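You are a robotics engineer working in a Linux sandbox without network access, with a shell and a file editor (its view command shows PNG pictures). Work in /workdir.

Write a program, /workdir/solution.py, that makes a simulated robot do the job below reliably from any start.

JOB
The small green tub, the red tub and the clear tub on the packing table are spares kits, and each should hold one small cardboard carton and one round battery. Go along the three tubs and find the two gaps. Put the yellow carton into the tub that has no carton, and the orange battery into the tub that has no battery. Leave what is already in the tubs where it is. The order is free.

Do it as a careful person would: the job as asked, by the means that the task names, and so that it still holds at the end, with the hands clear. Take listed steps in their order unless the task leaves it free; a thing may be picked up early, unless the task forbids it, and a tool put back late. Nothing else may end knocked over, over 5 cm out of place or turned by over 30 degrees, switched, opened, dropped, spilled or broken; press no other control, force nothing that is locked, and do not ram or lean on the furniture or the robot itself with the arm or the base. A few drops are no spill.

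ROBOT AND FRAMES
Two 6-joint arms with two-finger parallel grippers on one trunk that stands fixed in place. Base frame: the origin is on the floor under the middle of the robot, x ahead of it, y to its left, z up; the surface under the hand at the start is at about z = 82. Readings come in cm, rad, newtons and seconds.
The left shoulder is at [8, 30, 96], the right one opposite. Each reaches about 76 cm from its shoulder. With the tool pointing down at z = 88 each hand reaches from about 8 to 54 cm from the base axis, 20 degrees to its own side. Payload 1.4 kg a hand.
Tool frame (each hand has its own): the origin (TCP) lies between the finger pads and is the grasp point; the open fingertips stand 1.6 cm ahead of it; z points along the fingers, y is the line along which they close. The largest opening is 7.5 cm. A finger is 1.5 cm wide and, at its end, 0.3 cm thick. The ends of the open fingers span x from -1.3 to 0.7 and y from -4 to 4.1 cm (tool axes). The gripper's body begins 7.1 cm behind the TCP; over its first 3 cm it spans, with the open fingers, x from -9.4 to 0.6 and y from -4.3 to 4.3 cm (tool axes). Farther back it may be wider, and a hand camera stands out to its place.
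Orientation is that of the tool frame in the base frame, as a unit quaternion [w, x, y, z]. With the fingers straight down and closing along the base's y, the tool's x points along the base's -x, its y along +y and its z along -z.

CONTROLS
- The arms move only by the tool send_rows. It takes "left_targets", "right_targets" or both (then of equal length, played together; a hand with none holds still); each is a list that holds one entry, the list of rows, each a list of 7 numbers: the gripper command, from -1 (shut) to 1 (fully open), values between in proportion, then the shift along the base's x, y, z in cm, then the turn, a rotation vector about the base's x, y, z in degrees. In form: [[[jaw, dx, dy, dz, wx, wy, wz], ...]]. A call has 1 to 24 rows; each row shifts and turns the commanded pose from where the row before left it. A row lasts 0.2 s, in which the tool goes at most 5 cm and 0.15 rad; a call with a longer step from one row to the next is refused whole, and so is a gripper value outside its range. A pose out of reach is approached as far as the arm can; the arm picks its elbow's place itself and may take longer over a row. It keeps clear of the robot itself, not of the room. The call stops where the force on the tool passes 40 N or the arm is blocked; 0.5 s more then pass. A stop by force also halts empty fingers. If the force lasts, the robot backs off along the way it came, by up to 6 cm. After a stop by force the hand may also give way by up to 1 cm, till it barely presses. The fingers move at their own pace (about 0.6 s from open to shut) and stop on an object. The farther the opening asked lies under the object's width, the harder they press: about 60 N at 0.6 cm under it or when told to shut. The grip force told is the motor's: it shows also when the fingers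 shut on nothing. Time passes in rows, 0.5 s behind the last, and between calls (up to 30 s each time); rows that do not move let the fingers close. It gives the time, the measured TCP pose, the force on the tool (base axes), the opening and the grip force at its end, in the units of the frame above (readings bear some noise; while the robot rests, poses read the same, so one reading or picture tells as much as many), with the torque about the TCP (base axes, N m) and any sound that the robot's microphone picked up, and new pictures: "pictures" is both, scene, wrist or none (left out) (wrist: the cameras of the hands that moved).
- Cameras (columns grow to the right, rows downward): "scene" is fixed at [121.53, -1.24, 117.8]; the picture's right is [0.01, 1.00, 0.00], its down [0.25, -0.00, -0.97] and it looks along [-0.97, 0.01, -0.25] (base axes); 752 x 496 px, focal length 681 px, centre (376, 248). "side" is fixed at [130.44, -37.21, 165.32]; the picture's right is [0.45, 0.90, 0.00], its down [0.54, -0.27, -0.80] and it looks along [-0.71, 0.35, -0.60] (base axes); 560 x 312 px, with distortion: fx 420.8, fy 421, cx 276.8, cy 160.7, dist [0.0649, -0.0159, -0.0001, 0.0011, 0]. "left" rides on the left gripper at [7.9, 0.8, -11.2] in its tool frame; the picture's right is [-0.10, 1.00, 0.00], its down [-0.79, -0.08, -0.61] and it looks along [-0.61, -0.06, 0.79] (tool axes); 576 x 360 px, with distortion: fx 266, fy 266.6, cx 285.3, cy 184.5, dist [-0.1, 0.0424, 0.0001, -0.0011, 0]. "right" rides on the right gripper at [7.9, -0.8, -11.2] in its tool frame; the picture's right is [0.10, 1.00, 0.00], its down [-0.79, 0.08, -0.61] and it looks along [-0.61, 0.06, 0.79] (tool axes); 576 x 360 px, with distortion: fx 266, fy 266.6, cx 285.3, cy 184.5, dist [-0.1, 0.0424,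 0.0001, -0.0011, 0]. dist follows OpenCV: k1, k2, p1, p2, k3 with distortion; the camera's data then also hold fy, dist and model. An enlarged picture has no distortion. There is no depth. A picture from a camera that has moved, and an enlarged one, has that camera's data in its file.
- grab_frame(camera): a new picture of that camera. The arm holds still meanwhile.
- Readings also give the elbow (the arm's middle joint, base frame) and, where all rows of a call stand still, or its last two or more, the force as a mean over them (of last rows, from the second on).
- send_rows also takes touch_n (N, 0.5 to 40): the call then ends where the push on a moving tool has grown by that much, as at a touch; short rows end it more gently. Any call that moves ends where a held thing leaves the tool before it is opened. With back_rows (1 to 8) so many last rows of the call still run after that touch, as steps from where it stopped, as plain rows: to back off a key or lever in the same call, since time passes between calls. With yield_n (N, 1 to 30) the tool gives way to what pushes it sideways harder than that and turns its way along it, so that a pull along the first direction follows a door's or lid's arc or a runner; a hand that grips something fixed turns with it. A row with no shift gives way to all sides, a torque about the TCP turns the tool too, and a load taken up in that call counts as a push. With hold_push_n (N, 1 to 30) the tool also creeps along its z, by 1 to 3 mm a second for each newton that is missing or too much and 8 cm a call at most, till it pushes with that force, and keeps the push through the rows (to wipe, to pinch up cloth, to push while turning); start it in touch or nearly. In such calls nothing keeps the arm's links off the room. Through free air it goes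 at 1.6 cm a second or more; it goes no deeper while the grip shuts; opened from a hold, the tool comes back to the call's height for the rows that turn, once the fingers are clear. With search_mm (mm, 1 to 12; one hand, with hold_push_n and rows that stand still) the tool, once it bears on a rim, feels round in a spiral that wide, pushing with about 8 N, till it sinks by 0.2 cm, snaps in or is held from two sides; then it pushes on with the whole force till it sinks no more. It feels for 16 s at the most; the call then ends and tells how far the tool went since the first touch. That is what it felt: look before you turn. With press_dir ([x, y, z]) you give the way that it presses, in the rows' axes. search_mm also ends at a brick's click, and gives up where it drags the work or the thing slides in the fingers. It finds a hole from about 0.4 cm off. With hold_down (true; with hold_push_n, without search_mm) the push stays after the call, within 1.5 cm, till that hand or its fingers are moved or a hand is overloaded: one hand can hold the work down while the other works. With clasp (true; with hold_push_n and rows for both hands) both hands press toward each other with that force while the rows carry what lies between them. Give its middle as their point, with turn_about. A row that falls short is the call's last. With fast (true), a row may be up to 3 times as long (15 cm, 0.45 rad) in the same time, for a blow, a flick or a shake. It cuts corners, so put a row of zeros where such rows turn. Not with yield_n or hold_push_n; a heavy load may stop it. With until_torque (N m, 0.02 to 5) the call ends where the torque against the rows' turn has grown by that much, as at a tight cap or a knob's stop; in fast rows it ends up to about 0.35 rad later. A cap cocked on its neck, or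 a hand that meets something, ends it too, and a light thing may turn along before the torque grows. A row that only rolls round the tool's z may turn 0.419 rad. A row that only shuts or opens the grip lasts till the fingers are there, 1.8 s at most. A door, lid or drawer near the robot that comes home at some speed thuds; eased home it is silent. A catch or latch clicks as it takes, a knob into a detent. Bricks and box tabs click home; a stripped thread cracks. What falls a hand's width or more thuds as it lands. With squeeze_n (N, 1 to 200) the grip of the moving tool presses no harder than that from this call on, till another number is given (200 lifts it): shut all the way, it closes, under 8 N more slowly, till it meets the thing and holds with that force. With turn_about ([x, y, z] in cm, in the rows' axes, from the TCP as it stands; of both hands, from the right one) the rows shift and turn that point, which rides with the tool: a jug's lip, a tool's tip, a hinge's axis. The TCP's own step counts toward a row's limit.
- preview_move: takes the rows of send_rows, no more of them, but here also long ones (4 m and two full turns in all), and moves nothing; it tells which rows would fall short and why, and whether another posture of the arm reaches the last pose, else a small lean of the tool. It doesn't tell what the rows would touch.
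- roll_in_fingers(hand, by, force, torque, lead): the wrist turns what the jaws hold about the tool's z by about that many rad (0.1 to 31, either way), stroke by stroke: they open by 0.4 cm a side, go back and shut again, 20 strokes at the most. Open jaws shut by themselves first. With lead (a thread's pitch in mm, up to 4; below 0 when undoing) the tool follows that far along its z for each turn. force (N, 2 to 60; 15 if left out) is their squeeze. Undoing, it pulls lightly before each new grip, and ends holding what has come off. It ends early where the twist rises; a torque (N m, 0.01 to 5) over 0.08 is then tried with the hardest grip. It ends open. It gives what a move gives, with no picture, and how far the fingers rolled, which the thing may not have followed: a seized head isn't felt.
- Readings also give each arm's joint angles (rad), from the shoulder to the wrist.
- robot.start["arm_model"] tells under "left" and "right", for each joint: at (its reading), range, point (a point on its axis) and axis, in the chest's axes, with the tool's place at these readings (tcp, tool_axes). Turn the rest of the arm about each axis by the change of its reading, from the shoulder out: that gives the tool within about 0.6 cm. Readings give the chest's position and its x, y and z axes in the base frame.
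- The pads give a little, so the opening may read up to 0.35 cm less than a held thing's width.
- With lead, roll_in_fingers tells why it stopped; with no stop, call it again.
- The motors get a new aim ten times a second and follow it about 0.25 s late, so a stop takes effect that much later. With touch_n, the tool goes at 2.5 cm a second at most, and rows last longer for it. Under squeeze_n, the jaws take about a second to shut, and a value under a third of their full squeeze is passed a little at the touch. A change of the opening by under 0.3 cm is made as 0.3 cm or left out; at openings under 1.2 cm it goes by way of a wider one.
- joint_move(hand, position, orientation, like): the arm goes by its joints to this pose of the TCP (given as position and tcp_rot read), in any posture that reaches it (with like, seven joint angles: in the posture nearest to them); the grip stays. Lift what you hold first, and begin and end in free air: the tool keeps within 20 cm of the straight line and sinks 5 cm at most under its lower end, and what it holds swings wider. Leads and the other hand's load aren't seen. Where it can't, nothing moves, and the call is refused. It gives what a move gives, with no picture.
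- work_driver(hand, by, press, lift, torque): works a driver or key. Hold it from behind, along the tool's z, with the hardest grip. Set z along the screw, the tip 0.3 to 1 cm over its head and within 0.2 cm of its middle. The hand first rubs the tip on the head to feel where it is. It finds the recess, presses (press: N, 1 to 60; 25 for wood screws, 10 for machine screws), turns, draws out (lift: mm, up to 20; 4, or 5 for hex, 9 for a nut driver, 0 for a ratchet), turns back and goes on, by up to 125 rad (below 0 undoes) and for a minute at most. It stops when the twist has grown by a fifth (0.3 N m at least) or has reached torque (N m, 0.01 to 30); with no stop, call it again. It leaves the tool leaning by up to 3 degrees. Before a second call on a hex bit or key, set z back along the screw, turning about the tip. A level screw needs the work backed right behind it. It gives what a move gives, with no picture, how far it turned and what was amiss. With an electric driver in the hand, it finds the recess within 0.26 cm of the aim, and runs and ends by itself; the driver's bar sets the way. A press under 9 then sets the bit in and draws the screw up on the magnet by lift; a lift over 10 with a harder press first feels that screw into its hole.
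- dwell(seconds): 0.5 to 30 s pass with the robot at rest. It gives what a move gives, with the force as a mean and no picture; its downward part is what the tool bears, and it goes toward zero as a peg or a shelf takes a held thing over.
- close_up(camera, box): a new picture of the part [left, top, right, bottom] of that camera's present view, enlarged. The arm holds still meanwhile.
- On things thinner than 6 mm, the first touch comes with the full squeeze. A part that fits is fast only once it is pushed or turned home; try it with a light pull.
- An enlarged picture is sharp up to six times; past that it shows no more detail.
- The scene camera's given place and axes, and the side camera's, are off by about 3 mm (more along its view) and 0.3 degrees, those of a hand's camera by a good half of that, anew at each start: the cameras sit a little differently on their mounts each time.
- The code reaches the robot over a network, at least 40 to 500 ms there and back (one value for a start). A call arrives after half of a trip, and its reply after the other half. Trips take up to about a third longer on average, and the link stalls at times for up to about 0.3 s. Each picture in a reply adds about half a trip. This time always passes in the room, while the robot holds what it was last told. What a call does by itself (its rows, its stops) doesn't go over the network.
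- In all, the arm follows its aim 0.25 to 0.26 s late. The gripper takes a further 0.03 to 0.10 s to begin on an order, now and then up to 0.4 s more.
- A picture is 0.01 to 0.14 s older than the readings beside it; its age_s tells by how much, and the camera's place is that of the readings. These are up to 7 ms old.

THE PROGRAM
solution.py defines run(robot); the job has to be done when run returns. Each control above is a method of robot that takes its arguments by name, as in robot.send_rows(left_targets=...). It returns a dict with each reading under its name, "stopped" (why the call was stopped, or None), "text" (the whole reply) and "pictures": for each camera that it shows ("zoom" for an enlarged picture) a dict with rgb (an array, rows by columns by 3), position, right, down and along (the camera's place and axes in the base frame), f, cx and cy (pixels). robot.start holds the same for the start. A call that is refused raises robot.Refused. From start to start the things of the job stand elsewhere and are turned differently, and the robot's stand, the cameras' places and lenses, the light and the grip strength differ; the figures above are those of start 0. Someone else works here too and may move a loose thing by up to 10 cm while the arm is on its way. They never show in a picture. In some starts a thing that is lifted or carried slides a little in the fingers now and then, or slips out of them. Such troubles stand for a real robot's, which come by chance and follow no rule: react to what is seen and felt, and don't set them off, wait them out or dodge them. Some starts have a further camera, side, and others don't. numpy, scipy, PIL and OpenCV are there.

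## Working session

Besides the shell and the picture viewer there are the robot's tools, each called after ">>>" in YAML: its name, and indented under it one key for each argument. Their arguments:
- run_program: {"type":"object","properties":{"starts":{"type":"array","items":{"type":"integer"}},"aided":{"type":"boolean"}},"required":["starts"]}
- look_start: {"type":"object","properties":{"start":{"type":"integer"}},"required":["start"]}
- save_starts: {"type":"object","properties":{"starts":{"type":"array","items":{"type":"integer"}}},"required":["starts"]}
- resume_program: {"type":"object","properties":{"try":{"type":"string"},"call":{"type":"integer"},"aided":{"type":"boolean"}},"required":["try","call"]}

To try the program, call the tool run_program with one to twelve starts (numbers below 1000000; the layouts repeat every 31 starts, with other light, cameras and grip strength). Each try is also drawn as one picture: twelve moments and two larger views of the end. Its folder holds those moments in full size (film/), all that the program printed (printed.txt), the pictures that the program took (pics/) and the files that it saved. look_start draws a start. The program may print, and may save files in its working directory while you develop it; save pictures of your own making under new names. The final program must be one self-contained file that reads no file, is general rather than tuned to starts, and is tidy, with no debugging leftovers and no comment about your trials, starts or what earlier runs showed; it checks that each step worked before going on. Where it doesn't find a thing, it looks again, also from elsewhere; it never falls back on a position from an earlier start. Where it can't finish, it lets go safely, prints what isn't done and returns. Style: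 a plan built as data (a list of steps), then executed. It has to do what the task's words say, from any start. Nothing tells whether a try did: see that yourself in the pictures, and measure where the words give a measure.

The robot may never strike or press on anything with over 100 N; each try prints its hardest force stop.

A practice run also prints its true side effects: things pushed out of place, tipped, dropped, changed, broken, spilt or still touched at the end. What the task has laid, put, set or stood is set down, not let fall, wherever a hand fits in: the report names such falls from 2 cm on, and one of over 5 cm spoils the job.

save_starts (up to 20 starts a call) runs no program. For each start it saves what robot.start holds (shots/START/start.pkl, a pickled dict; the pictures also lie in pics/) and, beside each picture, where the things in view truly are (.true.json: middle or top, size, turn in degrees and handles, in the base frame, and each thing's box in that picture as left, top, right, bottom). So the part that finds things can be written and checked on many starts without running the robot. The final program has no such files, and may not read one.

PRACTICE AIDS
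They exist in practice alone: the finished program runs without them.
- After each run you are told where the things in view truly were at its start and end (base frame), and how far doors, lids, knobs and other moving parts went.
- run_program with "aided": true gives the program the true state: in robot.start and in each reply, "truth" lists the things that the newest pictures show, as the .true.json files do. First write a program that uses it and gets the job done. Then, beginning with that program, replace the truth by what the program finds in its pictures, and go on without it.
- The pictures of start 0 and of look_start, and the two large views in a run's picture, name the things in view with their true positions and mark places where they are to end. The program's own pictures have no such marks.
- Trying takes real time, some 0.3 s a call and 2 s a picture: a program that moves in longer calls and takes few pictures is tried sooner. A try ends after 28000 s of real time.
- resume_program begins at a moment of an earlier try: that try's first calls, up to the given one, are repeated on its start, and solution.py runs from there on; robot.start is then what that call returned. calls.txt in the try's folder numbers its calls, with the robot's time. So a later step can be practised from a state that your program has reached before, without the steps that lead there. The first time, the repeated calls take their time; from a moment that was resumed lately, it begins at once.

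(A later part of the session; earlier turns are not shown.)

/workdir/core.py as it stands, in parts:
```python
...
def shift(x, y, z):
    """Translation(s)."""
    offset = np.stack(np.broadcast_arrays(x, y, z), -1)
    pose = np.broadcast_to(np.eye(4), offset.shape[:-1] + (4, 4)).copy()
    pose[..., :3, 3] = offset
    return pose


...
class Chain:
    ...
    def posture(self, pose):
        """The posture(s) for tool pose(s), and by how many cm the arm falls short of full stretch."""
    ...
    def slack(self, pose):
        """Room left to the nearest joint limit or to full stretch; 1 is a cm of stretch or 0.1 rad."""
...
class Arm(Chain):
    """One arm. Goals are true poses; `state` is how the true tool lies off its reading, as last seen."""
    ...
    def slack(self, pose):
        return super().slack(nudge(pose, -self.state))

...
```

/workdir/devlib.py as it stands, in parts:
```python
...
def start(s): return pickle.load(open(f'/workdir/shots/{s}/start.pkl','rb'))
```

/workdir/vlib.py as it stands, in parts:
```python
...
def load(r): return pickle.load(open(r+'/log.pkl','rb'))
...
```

```bash
cd /workdir; cat src/p3a_view.py src/p3b_find.py src/p3c_scene.py
```

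```text
# ---------------------------------------------------------------- pictures

BRUSH = np.ones((3, 3), np.uint8)
WOOD = np.array([0.33, -0.35])
WORK_AREA = grid(np.linspace(42, 70, 30), np.linspace(-20, 32, 50), (TABLE,))
# Range of hue in degrees and least saturation, both in the plane of log(red / green) and log(blue / green).
PAINTS = (("yellow", -100, -63, 0.75), ("yellow", -102, -72, 0.35), ("orange", -66, -33, 0.85),
          ("red", -27, 25, 0.65), ("green", -200, -105, 0.22), ("blue", 40, 158, 0.25))


def ramp(value, width):
    return np.clip(0.5 + value / width, 0, 1)


def sample(image, pixels):
    """The image's values at an array of (column, row) pairs with at least two leading axes."""
    flat = pixels.astype(np.float32).reshape(-1, pixels.shape[-2], 2)
    values = cv2.remap(image, flat, None, cv2.INTER_LINEAR)
    return values.reshape(pixels.shape[:-1] + image.shape[2:])


def fill_patches(values):
    """Fill the convex hull of each large patch, so that a label or a gleam counts as what it lies on."""
    mask = cv2.morphologyEx((values > 0.5).astype(np.uint8), cv2.MORPH_OPEN, BRUSH)
    filled = np.zeros_like(mask)
    for contour in cv2.findContours(mask, cv2.RETR_EXTERNAL, cv2.CHAIN_APPROX_SIMPLE)[0]:
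        cv2.fillConvexPoly(filled, cv2.convexHull(contour), 1)
    return np.maximum(values, cv2.erode(filled, BRUSH))


class View:
    """A hand camera's picture without distortion, and how much each pixel looks like each colour."""

    def __init__(self, picture, arm):
        self.lens = np.array([[picture["f"], 0, picture["cx"]],
                              [0, picture.get("fy", picture["f"]), picture["cy"]], [0, 0, 1]], float)
        rgb = np.ascontiguousarray(picture["rgb"][..., :3])
        if picture.get("dist") is not None:
            rgb = cv2.undistort(rgb, self.lens, np.array(picture["dist"], float))
        self.rgb = rgb.astype(np.float32)
        camera = np.eye(4)
        camera[:3] = np.transpose([picture[key] for key in ("right", "down", "along", "position")])
        self.arm, self.mount = arm, np.linalg.inv(arm.reading) @ camera
        self.open = np.zeros(rgb.shape[:2], np.float32)
        self.open[2:-2, 2:-2] = 1
        for part in (*finger_points(arm.opening, FINGER_Z, 2), grid((-9.5, 0.8), (-4.4, 4.4), (-5.5, -9.0))):
            self.open *= 1 - self.stencil(carry(arm.tool, part), 3)
        self.maps = self.classify()

    @property
    def camera(self):
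        return self.arm.tool @ self.mount

    def project(self, points):
        rays = carry(np.linalg.inv(self.camera), points) @ self.lens.T
        return rays[..., :2] / np.maximum(rays[..., 2:], 0.5)

    def cast(self, pixels, height):
        """Where the pixels' rays reach the height, or two metres off if they do not."""
        camera = self.camera
        rays = np.c_[pixels, np.ones(len(pixels))] @ np.linalg.inv(self.lens).T @ camera[:3, :3].T
        return camera[:3, 3] + rays * np.minimum((camera[2, 3] - height) / np.maximum(-rays[:, 2:], 1e-3), 200)

    def stencil(self, points, grow=0):
        """A mask of the convex hull of the points, widened by some pixels."""
        mask = np.zeros(self.open.shape, np.uint8)
        if carry(np.linalg.inv(self.camera), points)[:, 2].min() > 0.5:
            hull = cv2.convexHull(np.clip(self.project(points), -5000, 5000).round().astype(np.int32))
            cv2.fillConvexPoly(mask, hull, 1)
            cv2.polylines(mask, [hull], True, 1, max(1, 2 * grow))
        return mask

    def window(self, thing, others):
        """Where the thing could show: not behind the hand, nor behind a wall or carton that stands above it."""
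        window, level = self.open.copy(), thing.place[2]
        for other in others:
            if other.name != thing.name and other.kind not in ("clear tub", "battery"):
                corners = carry(other.pose, other.skin()).reshape(4, 2, 3)
                corners[..., 2] = np.maximum(corners[..., 2], level)
                parts = ([0, 1], [1, 3], [3, 2], [2, 0]) if other.is_tub else ([0, 1, 2, 3],)
                for part in parts * bool(corners[..., 2].max() > level + 1.6):
                    window *= 1 - self.stencil(corners[part].reshape(-1, 3), 2)
        return window

    def classify(self):
        logs = np.log(cv2.GaussianBlur(self.rgb, (0, 0), 0.7) + 6)
        chroma = logs[..., [0, 2]] - logs[..., 1:2]
        pixels = self.project(WORK_AREA)[None]
        seen = sample(chroma, pixels)[sample(self.open, pixels) > 0.9]
        wood = seen[norm(seen - WOOD) < 0.25]
        if len(wood) > 20:
            chroma += (WOOD - np.median(wood, 0)).astype(np.float32)
        saturation = np.hypot(chroma[..., 0], chroma[..., 1])
        hue = np.degrees(np.arctan2(chroma[..., 1], chroma[..., 0]))
        lit = ramp(self.rgb.max(-1) - 22, 12)
        maps = {"clear": ramp(chroma[..., 1] - chroma[..., 0] + WOOD[0] - WOOD[1] - 0.15, 0.25)
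                * ramp(0.45 - saturation, 0.2)}
        for colour, low, high, least in PAINTS:
            off = np.abs((hue - (low + high) / 2 + 180) % 360 - 180)
            painted = ramp((high - low) / 2 - off, 6) * ramp(saturation - least, 0.25) * lit
            maps[colour] = np.maximum(maps.get(colour, 0), painted)
        maps["green tub"] = fill_patches(maps["green"])
        maps["green"] = np.maximum(maps["green"], ramp(-chroma.sum(-1) - 0.15, 0.12) * ramp(0.45 - saturation, 0.1))
        return {colour: cv2.morphologyEx(values.astype(np.float32), cv2.MORPH_CLOSE, BRUSH)
                for colour, values in maps.items()}

    def patches(self, colour, height, window, areas):
        """Places at this height where a patch of the colour has an area within the range, and those areas."""
        mask = (self.maps[colour] * window > 0.5).astype(np.uint8)
        mask = cv2.morphologyEx(mask, cv2.MORPH_CLOSE, np.ones((5, 5), np.uint8))
        _, _, boxes, centres = cv2.connectedComponentsWithStats(mask)
        places, counts = self.cast(centres[1:], height), boxes[1:, cv2.CC_STAT_AREA]
        sizes = counts * (carry(np.linalg.inv(self.camera), places)[:, 2] / self.lens[0, 0]) ** 2
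        fit = ((sizes > areas[0]) & (sizes < areas[1]) & (counts > 20)
               & (np.abs(places[:, 0] - 58) < 28) & (np.abs(places[:, 1]) < 50))
        return sorted(zip(places[fit], sizes[fit]), key=lambda patch: -patch[1])[:5]


# ---------------------------------------------------------------- finding things by their outlines

CAP_LENGTH = 1.5
PINCH = np.array([-0.3, 0.0, 0.7])
PATCH_AREAS = {"carton": (7, 60), "battery": (0.9, 10), "green tub": (30, 300), "red tub": (30, 350)}
CORNERS = {"carton": (0.0, 0.0), "green tub": (0.35, 0.0), "red tub": (0.3, 0.0), "clear tub": (1.5, 1.5)}


class Outline:
    """Points along the edges of a convex solid of one colour; a face toward `covered` never shows."""

    def __init__(self, corners, colour, covered=(0, 0, 0)):
        self.colour, self.thickness = colour, np.ptp(corners, axis=0).min()
        hull, spacing = ConvexHull(corners), max(np.ptp(corners[:, 0]) / 12, 0.45)
        planes = np.where(hull.equations[:, :3] @ np.array(covered)[:, None] > 0.9, (0, 0, 0, -1), hull.equations)
        rows = []
        for face, side in itertools.product(range(len(planes)), range(3)):
            other = hull.neighbors[face, side]
            apex, a, b = corners[np.roll(hull.simplices[face], -side)]
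            if other > face and not np.allclose(planes[face], planes[other], atol=1e-3):
                if dot(np.cross(b - a, apex - a), hull.equations[face, :3]) < 0:
                    a, b = b, a
                count = max(1, round(norm(b - a) / spacing))
                rows += [(a + (b - a) * (i + 0.5) / count, (b - a) / count, planes[face], planes[other])
                         for i in range(count)]
        self.points, self.steps, self.left, self.right = (np.array(column, np.float32) for column in zip(*rows))

    def draw(self, view, poses):
        """For each pose and point: pixel, outward normal, pixels of outline that it stands for, pixels per cm."""
        relative = np.linalg.inv(view.camera) @ poses
        eye = np.linalg.inv(relative)[..., 3].astype(np.float32)
        facing = (eye @ self.left.T > 0).astype(np.float32) - (eye @ self.right.T > 0)
        relative[..., :3, :] = view.lens @ relative[..., :3, :]
        rays, ahead = (carry(relative.astype(np.float32), p) for p in (self.points, self.points + self.steps))
        depth = np.maximum(rays[..., 2:], 1.0)
        pixels = rays[..., :2] / depth
        tangent = ahead[..., :2] / np.maximum(ahead[..., 2:], 1.0) - pixels
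        length = np.hypot(tangent[..., 0], tangent[..., 1]) + 1e-6
        normals = np.stack([-tangent[..., 1], tangent[..., 0]], -1) * (facing / length)[..., None]
        return pixels, normals, np.abs(facing) * length, float(view.lens[0, 0]) / depth


@functools.cache
def outlines(kind, colour):
    """The coloured parts of a thing: a battery has a body and, at its +x end, a bare metal cap."""
    length, width, height = SIZES[kind]
    if kind == "battery":
        skin, seam = Thing(kind, colour, np.eye(4)).skin(), length / 2 - CAP_LENGTH
        return [Outline(np.minimum(skin, (seam, width, height)), colour, (1, 0, 0)),
                Outline(np.maximum(skin, (seam, -width, -height)), "clear", (-1, 0, 0))]
    cut, taper = CORNERS[kind]
    corners = [((length / 2 - inset - dx) * sx, (width / 2 - inset - dy) * sy, z)
               for z, inset in ((-height / 2, taper), (height / 2, 0))
               for dx, dy in ((cut, 0), (0, cut)) for sx, sy in grid((-1, 1), (-1, 1))]
    return [Outline(np.array(corners), kind if kind == "green tub" else colour)]


def likeness(view, thing, poses, window):
    """For each pose: how well the outline within the window has the colour inside and not outside; its share there."""
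    scores, shares = [], []
    for part in outlines(thing.kind, thing.colour):
        pixels, normals, length, scale = part.draw(view, poses)
        shown, agreed = sample(window, pixels) * length, 0
        for depth in (0.04, 0.15, 0.35):
            step = normals * (scale * float(depth * part.thickness) + 1.0)
            inside, outside = (sample(view.maps[part.colour], pixels + sign * step) for sign in (-1, 1))
            agreed += dot(shown, inside - outside) / 3
        scores.append(agreed / (0.9 * shown.sum(-1) + 0.1 * length.sum(-1) + 5))
        shares.append(shown.sum(-1) / (length.sum(-1) + 1e-6))
    return scores[0] + 0.3 * sum(scores[1:]), shares[0]


@dataclass
class Match:
    """A thing laid over a picture, how like the picture it is there, and the share of its outline in view."""
    thing: Thing
    score: float = 0.0
    share: float = 0.0


def best_match(view, thing, window, poses, spread, caution):
    """The best of poses(offsets) for offsets within `spread`; `caution` is the price of going all that way."""
    def cost(offsets):
        return (offsets / spread) ** 2 @ caution - likeness(view, thing, poses(offsets), window)[0]

    pose = poses(minimise(cost, -spread, spread, count=200, rounds=8)[0][None])
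    score, share = likeness(view, thing, pose, window)
    return Match(Thing(thing.kind, thing.colour, pose[0]), float(score[0]), float(share[0]))


def match(view, thing, window, centre, spread, caution=0.0):
    """The best match near an x, y and yaw; it may seem a little nearer or farther than the table lets it be."""
    eye = view.camera[:3, 3]

    def poses(offsets):
        x, y, yaw = (centre + offsets[:, :3]).T
        places = np.c_[x, y, 0 * x + thing.place[2]]
        return shift(*(eye + (places - eye) * (1 + offsets[:, 3:])).T) @ turn(2, yaw)

    return best_match(view, thing, window, poses, np.r_[spread, 0.1], np.r_[[caution] * 3, 0.04])


def search(view, thing, window, places, reach):
    """The best match in any direction near any of the places that has enough of the thing in view."""
    spread = np.array([reach, reach, 0.2 + np.pi / (1 if thing.kind == "battery" else 2)])
    found = [match(view, thing, window, np.r_[place[:2], 0], spread) for place in places]
    return max((one for one in found if one.share > 0.5), key=lambda one: one.score, default=Match(thing))


def discover(view, thing, window, near=lambda place: True):
    """The best match on a patch that has the thing's colour and about its size."""
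    patches = view.patches(thing.colour, thing.place[2], window, PATCH_AREAS[thing.kind])
    return search(view, thing, window, [place for place, _ in patches if near(place)], 0.3 * thing.size[0])


def on_table(view, thing, height):
    """Where a thing that seems to lie so would lie with its middle at the given height."""
    eye = view.camera[:3, 3]
    place = eye + (thing.place - eye) * (eye[2] - height) / max(eye[2] - thing.place[2], 1.0)
    return Thing(thing.kind, thing.colour, shift(*place[:2], height) @ turn(2, heading(thing.pose)))


def edge_targets(view, thing, window, leeway):
    """Points of the thing's outline, their normals, where the picture shows them, and how clearly."""
    found = []
    for part in outlines(thing.kind, thing.colour):
        pixels, normals, length, scale = (value[0] for value in part.draw(view, thing.pose[None]))
        reach = round(float(np.clip(leeway * np.median(scale) * min(part.thickness, 4), 3, 25)))
        offsets = np.arange(-reach - 3, reach + 3.1, 0.5)
        inner = offsets[6:-6]
        lines = pixels[:, None] + normals[:, None] * offsets[:, None]
        paint, rgb, shown = (sample(image, lines) for image in (view.maps[part.colour], view.rgb, window))
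        drop = (paint[:, :-12] + paint[:, 2:-10] - paint[:, 10:-2] - paint[:, 12:]) / 2
        drop *= np.minimum(shown[:, :-12], shown[:, 12:]) * (1 - 0.4 * (inner / reach) ** 2)
        contrast = rgb[:, :-12] - rgb[:, 12:]
        slope = beyond(dot(rgb[:, 5:-7] - rgb[:, 7:-5], contrast)) / (norm(contrast) + 5)
        near = np.exp(-((inner - inner[drop.argmax(1), None]) / 2.5) ** 2)
        share = (slope * near * beyond(drop)) ** 2 + 1e-9
        targets = pixels + normals * (share @ inner / share.sum(1))[:, None]
        trust = 0.3 if part.colour == "clear" else 0.5 if thing.kind == "battery" else 0.8
        weight = trust * np.sqrt(np.minimum(length / 12, 1)) * ramp(drop.max(1) - 0.45, 0.5)
        found.append([column[weight > 0.02] for column in (part.points, normals, targets, weight)])
    return [np.concatenate(column) for column in zip(*found)]


def refine(view, edges, windows, arrange, mean, covariance):
    """Fit outlines to edges under a Gaussian prior, finding the edges anew; `arrange` poses all by the values."""
    whiten, values = np.linalg.inv(np.linalg.cholesky(covariance)), mean
    for leeway, softness in ((None, 4.0), (0.12, 2.0), (0.05, 1.0)):
        if leeway:
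            edges = {thing: edge_targets(view, thing, window, leeway) for thing, window in windows.items()}

        def residuals(trial):
            arrange(trial)
            misses = [weight * np.arcsinh(dot(view.project(carry(thing.pose, points)) - targets, normals) / softness)
                      for thing, (points, normals, targets, weight) in edges.items()]
            return np.concatenate([softness * np.concatenate(misses), whiten @ (trial - mean)])

        result = least_squares(residuals, values, x_scale=np.sqrt(np.diag(covariance)), max_nfev=10)
        values = result.x
        arrange(values)
    return values, np.linalg.inv(result.jac.T @ result.jac)


def find_in_hand(view):
    """How the item lies in the fingers, where it may have slid and swung; as before if the picture does not tell."""
    arm, item = view.arm, view.arm.item
    mask = cv2.morphologyEx((view.maps[item.colour] * view.open > 0.5).astype(np.uint8), cv2.MORPH_OPEN, BRUSH)
    labels = cv2.connectedComponents(mask)[1]
    mask *= np.isin(labels, labels[view.stencil(carry(arm.tool @ arm.held, item.skin())) > 0])
    if mask.sum() < 60:
        return arm.held
    cv2.fillConvexPoly(mask, cv2.convexHull(cv2.findNonZero(mask)), 1)
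    view.maps[item.colour] = np.maximum(view.maps[item.colour], cv2.erode(mask, BRUSH))
    window = view.open
    if item.kind == "carton":
        # Its glossy top may mirror the room, so a lack of yellow tells nothing there.
        top = view.stencil(carry(arm.tool @ arm.held, item.skin()[1::2]), 4)
        window = window * (1 - top * (1 - cv2.erode(mask, BRUSH, iterations=3)))
    tally = np.cumsum((2.0 * mask - 1) * window, 1, np.float32) / np.sum(mask * view.open)
    tally -= tally[:, [mask.sum(0).argmax()]]
    spread = np.array([0.25 * item.size[0], 0.3, 0.25 * item.size[0], 1.1])

    def held(values):
        x, y, z, swing = np.moveaxis(values, -1, 0)
        return shift(x, y, z) @ shift(*PINCH) @ turn(1, swing) @ shift(*-PINCH) @ arm.held

    def cost(values):
        poses = arm.tool @ held(values)
        pixels, normals, length, _ = outlines(item.kind, item.colour)[0].draw(view, poses)
        covered = dot(sample(tally, pixels) * normals[..., 0], length)
        return (values / spread) ** 2 @ (0.5, 0.1, 0.5, 0.15) - covered - likeness(view, item, poses, window)[0]

    values, least = minimise(cost, -spread, spread, count=300, rounds=10)
    return held(values) if least < -1.0 else arm.held


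# ---------------------------------------------------------------- what is known of the table

TUBS = ("green tub", "red tub", "clear tub")
ITEMS = {"carton": "yellow", "battery": "orange"}
STOCK = (("carton", "blue"), ("battery", "blue"), ("battery", "green"))
ARM_DOUBT = np.repeat([0.45, 0.04], 3)
NEW_DOUBT = np.array([5.0, 5.0, 1.0])
LANDING_DOUBT = np.array([1.0, 1.0, 0.3])
CREEP = np.array([0.15, 0.15, 0.02])


class Belief:
    """One Gaussian over the `state` of all its members."""

    def __init__(self):
        self.members, self.covariance = [], np.zeros((0, 0))

    def rows(self, members):
        owners = [member for member in self.members for _ in member.state]
        return np.array([row for member in members for row, owner in enumerate(owners) if owner is member], int)

    def block(self, members):
        return self.covariance[np.ix_(self.rows(members), self.rows(members))]

    def add(self, member, doubt):
        self.members.append(member)
        self.covariance = block_diag(self.covariance, np.diag(doubt ** 2))

    def drop(self, member):
        others = [other for other in self.members if other is not member]
        self.covariance, self.members = self.block(others), others

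    def loosen(self, member, doubt, kept=1.0):
        """Keep only a part of what is known of the member, and add some doubt."""
        rows, scale = self.rows([member]), np.ones(len(self.covariance))
        scale[rows] = kept
        member.state = member.state * kept
        self.covariance *= np.outer(scale, scale)
        self.covariance[rows, rows] += doubt ** 2

    def update(self, members, change, covariance):
        """The members have moved by `change` and have this covariance now; the others follow."""
        before = self.block(members)
        gain = self.covariance[:, self.rows(members)] @ np.linalg.inv(before)
        for other in self.members:
            if other not in members:
                other.state = other.state + gain[self.rows([other])] @ change
        self.covariance = self.covariance + gain @ (covariance - before) @ gain.T
        self.covariance = (self.covariance + self.covariance.T) / 2


class Scene(Belief):
    """The things on the table and the errors of both arms, kept up to date from pictures."""

    def __init__(self, arms):
        super().__init__()
        self.last_look = {arm: arm.reading for arm in arms}
        self.scores = {}
        for arm in arms:
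            self.add(arm, ARM_DOUBT)

    @property
    def things(self):
        return [member for member in self.members if isinstance(member, Thing)]

    def find(self, name):
        return next((thing for thing in self.things if thing.name == name), None)

    def contents(self, tub):
        return [thing for thing in self.things if not thing.is_tub and tub.holds(thing)]

    def absorb(self, view):
        """Take in a hand camera's picture; returns the things seen in it."""
        arm = view.arm
        change = difference(arm.reading, self.last_look[arm])
        kept = np.exp(-(1 + norm(change[:3]) + 15 * norm(change[3:])) / np.repeat([45, 250], 3))
        self.loosen(arm, ARM_DOUBT * np.sqrt(1 - kept ** 2), kept)
        self.last_look[arm] = arm.reading
        for _ in range(3):
            expected, count = arm.state, len(self.members)
            arm.state = self.align(view)
            seen = self.fit(view, self.sight(view), expected)
            if len(self.members) <= count or norm(arm.state[3:] - expected[3:]) < 0.02:
                return seen
        return seen

    def align(self, view):
        """The arm's error that best lays the known things over the picture, all of them together."""
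        arm, marks = view.arm, [thing for thing in self.things if (thing.kind, thing.colour) not in STOCK]
        marks = [thing for thing in marks if likeness(view, thing, thing.pose[None], view.open)[1] > 0.05]
        spread = np.linalg.cholesky(self.block([arm]) + np.diag(0.25 * ARM_DOUBT) ** 2)

        def cost(values):
            moved = arm.tool @ np.linalg.inv(nudge(arm.reading, arm.state + values @ spread.T))
            found = [likeness(view, thing, moved @ thing.pose, view.open) for thing in marks]
            return 0.012 * dot(values, values) - sum(score * np.sqrt(share) for score, share in found)

        return arm.state + spread @ minimise(cost, [-2.8] * 6, [2.8] * 6, count=250, rounds=9)[0] * bool(marks)

    def sight(self, view):
        """Each thing that shows in the picture, with a copy of it that lies where it seems to."""
        seen = {}
        for kind, colour in [(tub, tub.split()[0]) for tub in TUBS[:2]] + list(ITEMS.items()):
            if not (view.arm.item and view.arm.item.kind == kind):
                self.follow(view, seen, Thing(kind, colour, lying(kind, 0, 0, 0)))
        for thing in self.things:
            if thing.colour == "clear" or (thing.kind, thing.colour) in STOCK:
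                near = self.track(view, seen, thing)
                if near.score > 0.5 and near.share > 0.35:
                    seen[thing] = near.thing
        return seen

    def window(self, view, seen, thing):
        return view.window(thing, [seen.get(other, other) for other in self.things])

    def track(self, view, seen, thing):
        """The best match near where the thing is believed to be."""
        spread = np.sqrt(np.diag(self.block([thing]))) + (0.6, 0.6, 0.08)
        return match(view, thing, self.window(view, seen, thing), thing.state, np.minimum(spread, 2), 0.06)

    def follow(self, view, seen, model):
        """Find a thing that there is only one of: where it was, or else wherever it has been moved."""
        known, best = self.find(model.name), Match(model)
        near = self.track(view, seen, known) if known else best
        if near.score < 0.8:
            best = discover(view, model, self.window(view, seen, model),
                            lambda place: not known or near.share > 0.7 or norm(place - known.place) < 14)
        if best.score > max(0.55, near.score + 0.15):
            seen[self.enter(view, best, [known] if known else [])] = best.thing
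        elif near.score > 0.45 and near.share > 0.2:
            seen[known] = near.thing
        elif near.score < 0.2 and near.share > 0.7:
            self.drop(known)

    def enter(self, view, found, replaced):
        """Put what was found in the place of the replaced things; the first of them keeps its identity."""
        thing = on_table(view, found.thing, TABLE + found.thing.size[2] / 2)
        for old in replaced:
            self.drop(old)
        if replaced and replaced[0].name == thing.name:
            replaced[0].pose, thing = thing.pose, replaced[0]
        self.add(thing, NEW_DOUBT)
        self.scores[thing] = found.score
        return thing

    def fit(self, view, seen, expected):
        """Refine the things seen and the arm's error together."""
        arm = view.arm
        for thing in self.things:
            self.loosen(thing, CREEP)
        sightings = {thing: edge_targets(view, copy, self.window(view, seen, thing), 0.2) for thing, copy in seen.items()}
        windows = {thing: self.window(view, seen, thing) for thing in seen}
        arm.state = expected
        if seen:
            members = [arm, *seen]
            mean = np.concatenate([member.state for member in members])

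            def arrange(values):
                arm.state = values[:6].copy()
                for thing, state in zip(seen, values[6:].reshape(-1, 3)):
                    thing.state = state

            values, covariance = refine(view, sightings, windows, arrange, mean, self.block(members))
            self.update(members, values - mean, covariance)
        for thing in self.things:
            if not thing.is_tub:
                inside = any(tub.holds(thing) for tub in self.things if tub.is_tub)
                thing.pose = lying(thing.kind, *thing.state, TABLE + TUB_FLOOR * inside)
        return list(seen)

    def seek_clear_tub(self, view):
        """The clear tub is a pale shape of its size round something blue or green; keep the likeliest one."""
        model = Thing("clear tub", "clear", lying("clear tub", 0, 0, 0))
        window, tubs = view.window(model, self.things), [tub for tub in map(self.find, TUBS[:2]) if tub]
        patches = [patch for colour in ("blue", "green") for patch in view.patches(colour, TABLE + 2, window, (1.5, 45))
                   if all(tub.outside(patch[0]) > 0 for tub in tubs)]
        for place, _ in patches:
            found, known = search(view, model, window, [place], 4.5), self.find("clear tub")
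            lain = on_table(view, found.thing, model.place[2])
            enclosed = sum(area for other, area in patches if lain.outside(other) < -1.5)
            found.score += 0.4 * min(enclosed / 12, 1)
            if enclosed and found.score > (self.scores[known] + 0.05 if known else 0.7):
                self.enter(view, found, [known, *self.contents(known)] if known else [])

    def take_stock(self, view, tub):
        """Find the carton and the battery that a tub held before, each if it has one."""
        floor = carry(tub.pose, (tub.skin() - (0, 0, tub.size[2] / 2)) * (0.95, 0.95, 0.3) - (0, 0, tub.size[2] / 2 - 3))
        inside = view.stencil(floor)
        for kind, colour in STOCK:
            if colour != tub.colour:
                model = Thing(kind, colour, lying(kind, 0, 0, 0, TABLE + TUB_FLOOR))
                window = view.window(model, self.things) * inside
                for other in self.contents(tub):
                    if other.kind != kind:
                        window *= 1 - view.stencil(carry(other.pose, other.skin()), 3)
                found = discover(view, model, window)
                rivals = [thing for thing in self.contents(tub) if thing.kind == kind and thing.colour != ITEMS[kind]]
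                if (tub.holds(on_table(view, found.thing, model.place[2]))
                        and found.score > max([0.35] + [self.scores[thing] for thing in rivals])):
                    self.enter(view, found, rivals)
```

```bash
cd /workdir; cut -c1-200 runs/011_start43/events.txt | awk '$1>120 && $1<175'; cat runs/011_start43/printed.txt; ls runs/011_start43
```

```text
 123.6    settle z89.7 miss [ 0.16  0.02 -0.26] lead [ 0.34 -0.19  0.25]
 123.6 LOOK 12 r fill_gap>set_down tool [63.93 -5.28 88.72] err [-0.37  0.05 -1.45] [-3.3  4.9 -1.4] ['green tub', 'blue battery']
 123.6    held change [0.53 0.18 0.09] [0. 8. 0.] opening 2.69
 128.8    settle z89.8 miss [0.05 0.02 0.27] lead [0.12 0.12 0.45]
 130.7    settle z88.3 miss [-0.02  0.   -0.09] lead [0.19 0.17 1.39]
 130.7 LOOK 13 r fill_gap>set_down>descend tool [64.52 -6.91 88.26] err [-0.25 -0.13 -1.56] [-3.3  4.7 -1.4] ['green tub', 'blue battery']
 135.2    settle z88.3 miss [ 0.19 -0.05  0.56] lead [0.09 0.06 0.46]
 139.3    settle z86.8 miss [-0.    0.11 -0.38] lead [-0.    0.14  0.03]
 139.3 LOOK 14 r fill_gap>set_down>descend tool [64.34 -6.59 87.28] err [-0.23 -0.08 -1.43] [-3.4  4.4 -1.4] ['green tub', 'blue battery']
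 140.6    settle z86.8 miss [ 0.08  0.   -0.21] lead [ 0.08  0.14 -0.17]
 144.3    settle z85.3 miss [-0.17  0.01 -0.37] lead [-0.77 -0.26 -1.47]
 145.1    touch_down depth 1.30 z85.68 lead [-0.77 -0.27 -1.34]
 146.5    set_jaw 3.60 -> 3.60
 152.5 PRINT NOT DONE: put the yellow carton into its tub: stopped in row 3 (right hand): the force on the tool passed its limit at 40 N (the readings are from after the stop); the commanded pose is n
 166.3 LOOK 15 l fill_gap>locate tool [49.69 10.36 99.34] err [-0.3   0.77  0.1 ] [-1.2 -1.7  2.2] ['green tub', 'red tub', 'yellow carton', 'orange battery', 'blue battery', 'blue carton']
 166.3    best_of cost 8.4 [ 1.27  0.3  -0.24  3.1  -3.04  3.38 -3.09  0.42 -0.15  0.4 ]
152s NOT DONE: put the yellow carton into its tub: stopped in row 3 (right hand): the force on the tool passed its limit at 40 N (the readings are from after the stop); the commanded pose is now the measured one.
208s Going again: stopped in row 6 (left hand): the held thing left the tool; the commanded pose is now the measured one.
260s Going again: stopped in row 1 (left hand): the held thing left the tool; the commanded pose is now the measured one.
looks 33 real 534
calls.txt
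events.txt
film
film.png
log2.pkl
pics
printed.txt
solution.py
```

```bash
cd /workdir; cut -c1-400 runs/011_start43/calls.txt | awk 'NR>0' | grep -n -E "^ *[0-9]+" | sed -n 50,85p | cut -c1-330; cut -c1-200 runs/011_start43/events.txt | awk '$1>85 && $1<124'
```

```text
50:50 125.5 s send_rows
51:51 126.3 s send_rows
52:52 127.0 s send_rows
53:53 128.0 s send_rows
54:54 128.8 s send_rows
55:55 129.7 s send_rows
56:56 130.7 s send_rows
57:57 130.8 s grab_frame
58:58 132.0 s send_rows
59:59 132.7 s send_rows
60:60 133.7 s send_rows
61:61 134.5 s send_rows
62:62 135.2 s send_rows
63:63 136.2 s send_rows
64:64 137.0 s send_rows
65:65 137.7 s send_rows
66:66 138.5 s send_rows
67:67 139.3 s send_rows
68:68 139.3 s grab_frame
69:69 140.6 s send_rows
70:70 142.0 s send_rows
71:71 142.8 s send_rows
72:72 143.6 s send_rows
73:73 144.3 s send_rows
74:74 145.1 s send_rows
75:75 146.5 s send_rows
76:76 149.8 s send_rows
77:77 152.5 s send_rows
78:78 153.6 s dwell
79:79 154.6 s dwell
80:80 159.2 s send_rows
81:81 164.6 s send_rows
82:82 166.3 s send_rows
83:83 166.4 s grab_frame
84:84 183.2 s send_rows
85:85 186.6 s send_rows
  93.9    settle z88.8 miss [ 0.07 -0.06  0.09] lead [-0.08 -0.1  -0.59]
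  93.9 LOOK 8 r fill_gap>pick tool [45.41 -6.95 88.63] err [-0.14 -0.78 -0.25] [-3.3  3.6 -1.2] ['green tub', 'red tub', 'yellow carton', 'orange battery', 'blue carton']
  96.3    settle z88.8 miss [-0.1   0.04  0.05] lead [ 0.03  0.03 -0.25]
  98.1    settle z87.3 miss [-0.1  -0.01  0.  ] lead [-0.19 -0.07 -0.53]
  98.1 LOOK 9 r fill_gap>pick>descend tool [45.79 -6.95 87.28] err [-0.14 -0.77 -0.28] [-3.4  3.6 -1.2] ['green tub', 'red tub', 'yellow carton', 'orange battery']
  98.1    settle z87.3 miss [-0.1   0.01  0.03] lead [-0.19 -0.07 -0.53]
  99.9    settle z85.8 miss [-0.04 -0.11 -0.12] lead [-0.24 -0.18 -0.65]
  99.9 LOOK 10 r fill_gap>pick>descend tool [45.75 -6.92 85.96] err [-0.12 -0.86 -0.25] [-3.5  3.6 -1.5] ['green tub', 'red tub', 'yellow carton', 'orange battery']
  99.9    settle z85.8 miss [-0.09  0.06 -0.15] lead [-0.24 -0.18 -0.65]
 101.9    settle z84.3 miss [ 0.04 -0.02 -0.13] lead [-0.19 -0.2  -0.78]
 104.7    set_jaw 0.00 -> 2.69
 106.4 LOOK 11 r fill_gap>pick tool [45.41 -7.03 88.88] err [-0.12 -0.79 -0.22] [-3.5  3.7 -1.5] ['green tub', 'red tub', 'orange battery', 'blue carton', 'clear tub', 'blue carton']
 106.4    held change [-0.22  0.03 -0.04] [-0. -3. -0.] opening 2.69
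 106.4    best_of cost 1.7 [ 1.42 -0.    1.56 -0.   -0.49  0.1 ]
 123.6    settle z89.7 miss [ 0.16  0.02 -0.26] lead [ 0.34 -0.19  0.25]
 123.6 LOOK 12 r fill_gap>set_down tool [63.93 -5.28 88.72] err [-0.37  0.05 -1.45] [-3.3  4.9 -1.4] ['green tub', 'blue battery']
 123.6    held change [0.53 0.18 0.09] [0. 8. 0.] opening 2.69
```

View /workdir/runs/011_start43/film.png

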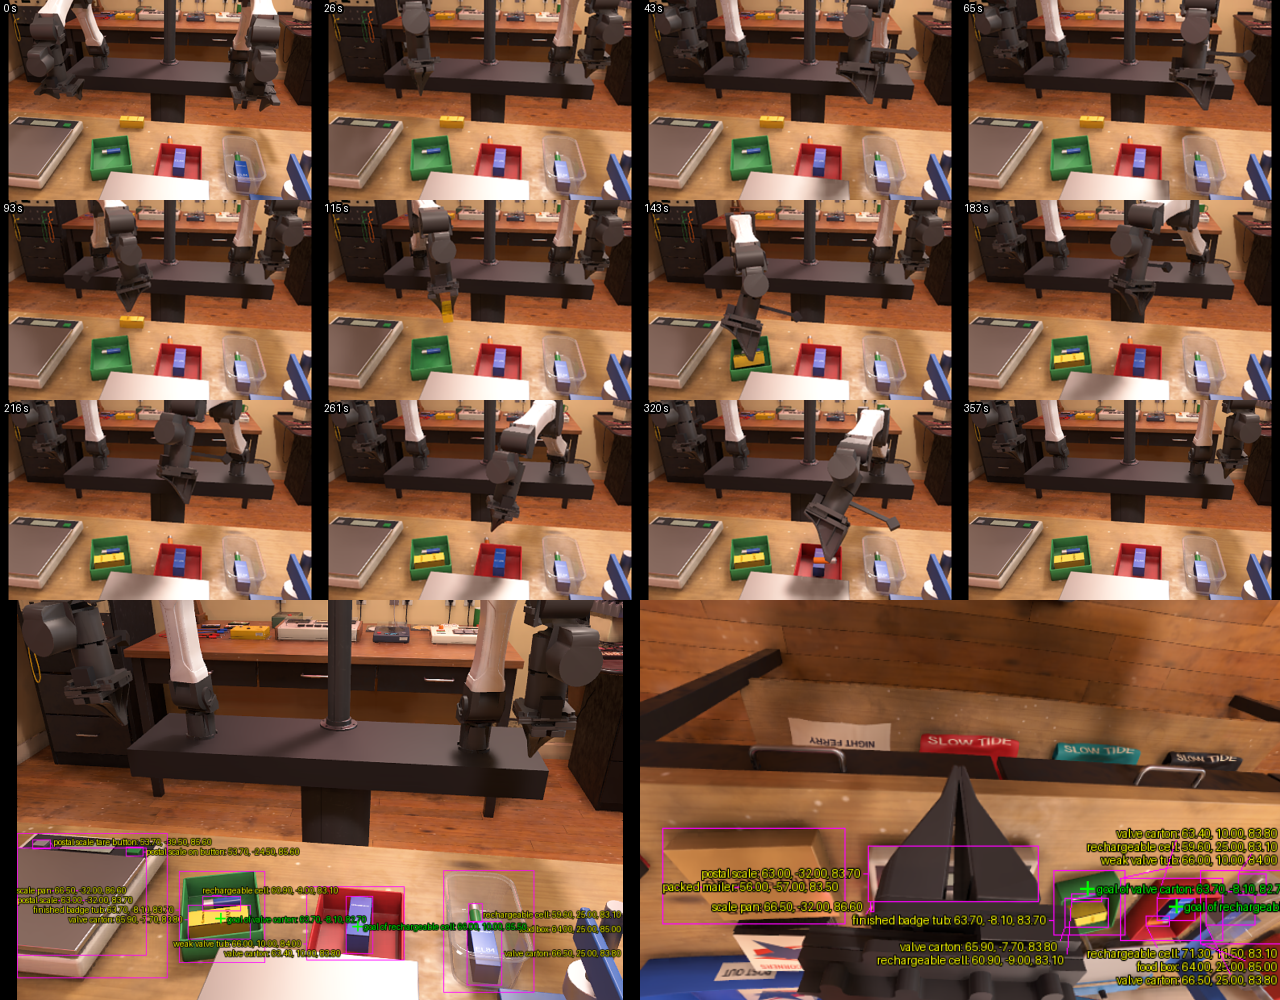

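```bash
cd /workdir; cat > t14.py <<'EOF'
import pickle,sys,numpy as np
import core as C
np.set_printoptions(precision=2,suppress=True,linewidth=200)
log=pickle.load(open('runs/011_start43/log2.pkl','rb'))
st=pickle.load(open('shots/12/start.pkl','rb'))
class R: start=st
a=C.Arm(R,'right')
e=log[14]
print(e['reading']); p,s=a.posture(e['reading']); print(p,s, a.slack(e['reading']))
for dz in (0,2,4,6,8,10):
    print(dz, a.posture(C.shift(0,0,dz)@e['reading']))
for t in e['truth']: print({k:v for k,v in t.items() if k!='box'})
EOF
python t14.py; cat > /tmp/sol_probe.py <<'EOF'
import numpy as np
def run(robot):
    s=robot.start
    print(s['text'][:1500])
EOF
cp solution.py /tmp/sol_keep.py; cp /tmp/sol_probe.py solution.py
```

```text
[[-0.09  0.8   0.59 64.57]
 [ 0.96  0.23 -0.16 -6.51]
 [-0.27  0.55 -0.79 88.71]
 [ 0.    0.    0.    1.  ]]
[ 0.42  0.53 -0.   -1.03 -0.4   1.7 ] 1.858358140278284 1.858358140278284
0 (array([ 0.42,  0.53, -0.  , -1.03, -0.4 ,  1.7 ]), np.float64(1.858358140278284))
2 (array([ 0.42,  0.53,  0.08, -1.03, -0.4 ,  1.7 ]), np.float64(1.286070669280221))
4 (array([ 0.42,  0.5 ,  0.19, -1.03, -0.4 ,  1.7 ]), np.float64(0.6416938904024292))
6 (array([ 0.42,  0.38,  0.38, -1.03, -0.4 ,  1.7 ]), np.float64(-0.07207640884814737))
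8 (array([ 0.42,  0.42,  0.42, -1.03, -0.4 ,  1.7 ]), np.float64(-0.8524085426914212))
10 (array([ 0.42,  0.45,  0.45, -1.03, -0.4 ,  1.7 ]), np.float64(-1.696380090166194))
{'name': 'valve carton', 'centre': [65.3, -8.0, 85.9], 'size': [2.8, 7.5, 2.8], 'yaw': -163.0, 'tilt': 29, 'foot_top_z': [83.9, 88.0]}
{'name': 'finished badge tub', 'centre': [63.7, -8.0, 83.7], 'size': [13.0, 10.0, 3.5], 'yaw': -162.0, 'tilt': 0, 'foot_top_z': [82.0, 85.5]}
{'name': 'rechargeable cell', 'centre': [54.0, 6.6, 82.7], 'size': [1.4, 5.0, 1.4], 'yaw': 99.0, 'tilt': 0, 'foot_top_z': [82.0, 83.4]}
{'name': 'weak valve tub', 'centre': [66.0, 10.0, 84.0], 'size': [11.0, 14.0, 4.0], 'yaw': 90.0, 'tilt': 0, 'foot_top_z': [82.0, 86.0]}
{'name': 'rechargeable cell', 'centre': [60.9, -9.0, 83.1], 'size': [1.4, 5.0, 1.4], 'yaw': -162.0, 'tilt': 0, 'foot_top_z': [82.4, 83.8]}
{'name': 'valve carton', 'centre': [63.5, 10.0, 83.8], 'size': [2.8, 7.5, 2.8], 'yaw': 90.0, 'tilt': 0, 'foot_top_z': [82.4, 85.2]}
{'name': 'postal scale on button', 'centre': [53.7, -24.5, 85.6], 'handles': [[53.7, -24.5, 85.9]], 'moves': 'slides', 'axis': [0.0, 0.0, -1.0], 'now': -0.0, 'shut_open': [0.0, 0.2]}
{'name': 'scale pan', 'centre': [66.5, -32.0, 86.6], 'moves': 'slides', 'axis': [0.0, 0.0, -1.0], 'now': -0.0, 'shut_open': [-0.2, 0.8]}
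{'name': 'postal scale', 'centre': [63.0, -32.0, 83.7], 'size': [22.0, 26.0, 3.4], 'yaw': -90.0, 'tilt': 0, 'foot_top_z': [82.0, 85.4]}
{'name': 'bag sealer', 'centre': [85.3, 3.0, 86.4], 'size': [32.0, 24.5, 8.9], 'yaw': -90.0, 'tilt': 0, 'foot_top_z': [82.0, 90.9]}
{'name': 'sealer arm', 'centre': [90.5, 6.5, 93.0], 'handles': [[90.5, 13.4, 96.6]], 'moves': 'turns', 'axis': [1.0, 0.0, 0.0], 'pivot': [90.5, -9.5, 89.0], 'now': 14.0, 'shut_open': [14.0, 0.0]}
{'name': 'food box', 'centre': [64.0, 25.0, 85.0], 'size': [16.2, 9.0, 6.1], 'yaw': -180.0, 'tilt': 0, 'foot_top_z': [82.0, 88.1]}
{'name': 'valve carton', 'centre': [66.5, 25.0, 83.8], 'size': [2.8, 7.5, 2.8], 'yaw': 90.0, 'tilt': 0, 'foot_top_z': [82.4, 85.2]}
{'name': 'rechargeable cell', 'centre': [59.6, 25.0, 83.1], 'size': [1.4, 5.0, 1.4], 'yaw': 90.0, 'tilt': 0, 'foot_top_z': [82.4, 83.8]}
{'name': 'postal scale tare button', 'centre': [53.7, -39.5, 85.6], 'handles': [[53.7, -39.5, 85.9]], 'moves': 'slides', 'axis': [0.0, 0.0, -1.0], 'now': -0.0, 'shut_open': [0.0, 0.2]}
{'name': 'sealer timer knob', 'centre': [95.2, 8.0, 88.3], 'handles': [[95.2, 8.0, 88.5]], 'moves': 'turns', 'axis': [0.0, 0.0, -1.0], 'pivot': [95.2, 8.0, 87.4], 'now': 75.0, 'shut_open': [0.0, 150.0]}
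```

>>> resume_program:
  try: "011_start43"
  call: 77

```text
start 43: the program ran to its end; ended at 153 s after 0 calls; force stops 1, the hardest at 40 N; side effects: none; picture: runs/012_start43/film.png
truly, at the start (base frame, cm): valve carton middle [45.9, -6.5, 83.4], turned 3.0 degrees; finished badge tub middle [63.7, -8.0, 83.7], turned -162.0 degrees; rechargeable cell middle [54.0, 6.6, 82.7], turned 99.0 degrees; weak valve tub middle [66.0, 10.0, 84.0], turned 90.0 degrees; postal scale on button middle [53.7, -24.5, 85.6], slid to -0.0 (shut 0.0, open 0.2); postal scale tare button middle [53.7, -39.5, 85.6], slid to -0.0 (shut 0.0, open 0.2); rechargeable cell middle [59.6, 25.0, 83.1], turned 90.0 degrees; postal scale middle [63.0, -32.0, 83.7], turned -90.0 degrees; food box middle [64.0, 25.0, 85.0], turned -180.0 degrees; scale pan middle [66.5, -32.0, 86.6], slid to -0.0 (shut -0.2, open 0.8); valve carton middle [66.5, 25.0, 83.8], turned 90.0 degrees; rechargeable cell middle [60.9, -9.0, 83.1], turned -162.0 degrees; valve carton middle [63.5, 10.0, 83.8], turned 90.0 degrees; packed mailer middle [56.0, -57.0, 83.5], turned -86.0 degrees; stationery drawer middle [62.2, -53.7, 69.8], slid to 0.0 (shut 0.0, open 33.6); mailer drawer middle [62.2, 5.0, 69.8], slid to 0.0 (shut 0.0, open 33.6)
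truly, at the end (base frame, cm): valve carton middle [65.9, -7.7, 83.8], turned -161.0 degrees; finished badge tub middle [63.7, -8.1, 83.7], turned -162.0 degrees; rechargeable cell middle [54.0, 6.6, 82.7], turned 99.0 degrees; weak valve tub middle [66.0, 10.0, 84.0], turned 90.0 degrees; rechargeable cell middle [60.9, -9.0, 83.1], turned -162.0 degrees; postal scale on button middle [53.7, -24.5, 85.6], slid to -0.0 (shut 0.0, open 0.2); valve carton middle [63.5, 10.0, 83.8], turned 90.0 degrees; mailer drawer middle [62.2, 5.0, 69.8], slid to 0.0 (shut 0.0, open 33.6); scale pan middle [66.5, -32.0, 86.6], slid to -0.0 (shut -0.2, open 0.8); postal scale middle [63.0, -32.0, 83.7], turned -90.0 degrees; bag sealer middle [85.3, 3.0, 86.4], turned -90.0 degrees; sealer arm middle [90.5, 6.5, 93.0], turned to 14.0 degrees (shut 14.0, open 0.0); postal scale tare button middle [53.7, -39.5, 85.6], slid to -0.0 (shut 0.0, open 0.2); food box middle [64.0, 25.0, 85.0], turned -180.0 degrees; rechargeable cell middle [59.6, 25.0, 83.1], turned 90.0 degrees; valve carton middle [66.5, 25.0, 83.8], turned 90.0 degrees
truly, parts that move: postal scale on button slides from 0 (shut) to 2 (open) mm: -0 at the start, -0 to -0 on the way, -0 at the end; postal scale tare button slides from 0 (shut) to 2 (open) mm: -0 at the start, -0 to -0 on the way, -0 at the end; scale pan slides from -2 (shut) to 8 (open) mm: -0 at the start, -0 to -0 on the way, -0 at the end; stationery drawer slides from 0 (shut) to 336 (open) mm: 0 at the start, 0 to 0 on the way, 0 at the end; mailer drawer slides from 0 (shut) to 336 (open) mm: 0 at the start, 0 to 0 on the way, 0 at the end; upper die slides from -2 (shut) to 57 (open) mm: 55 at the start, 55 to 55 on the way, 55 at the end;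 sealer arm turns from 14 (shut) to 0 (open) degrees: 14 at the start, 14 to 14 on the way, 14 at the end; badge press lever turns from 55 (shut) to 0 (open) degrees: 55 at the start, 55 to 55 on the way, 55 at the end
clock: 152.5
left_position: [30.16, 35.79, 95.61]
left_tcp_rot: [-0.018, 0.024, 1.0, 0.007]
left_ft_force: [-1.3, 0.4, 0.7]
left_wrist_torque: [-0.01, -0.01, -0.02]
left_opening: 0.0
left_gripper_force: 34.9
left_joint angles: [-0.182, 0.108, 0.0, 1.813, 1.253, 1.593, -0.227]
left_elbow: [10.81, 30.89, 122.18]
right_position: [62.39, -6.64, 92.02]
right_tcp_rot: [0.275, 0.594, 0.75, 0.094]
right_ft_force: [12.8, 5.6, 1.7]
right_wrist_torque: [0.0, 0.07, 0.08]
right_opening: 0.03
right_gripper_force: 0.0
right_joint angles: [0.433, 1.094, 0.0, 0.487, 1.114, 1.969, 1.682]
right_elbow: [29.09, -19.32, 108.1]
right joints allow a turn about the tool's z of: [0.349, 0.0]
chest position: [-0.0, -0.02, 96.0]
chest axes: [[1.0, 0.0, 0.0001], [0.0, 1.0, 0.0], [-0.0001, 0.0, 1.0]]
stops so far: 1, the hardest at 40 N
stopped in row 3 (right hand): the force on the tool passed its limit at 40 N (the readings are from after the stop); the commanded pose is now the measured one
```

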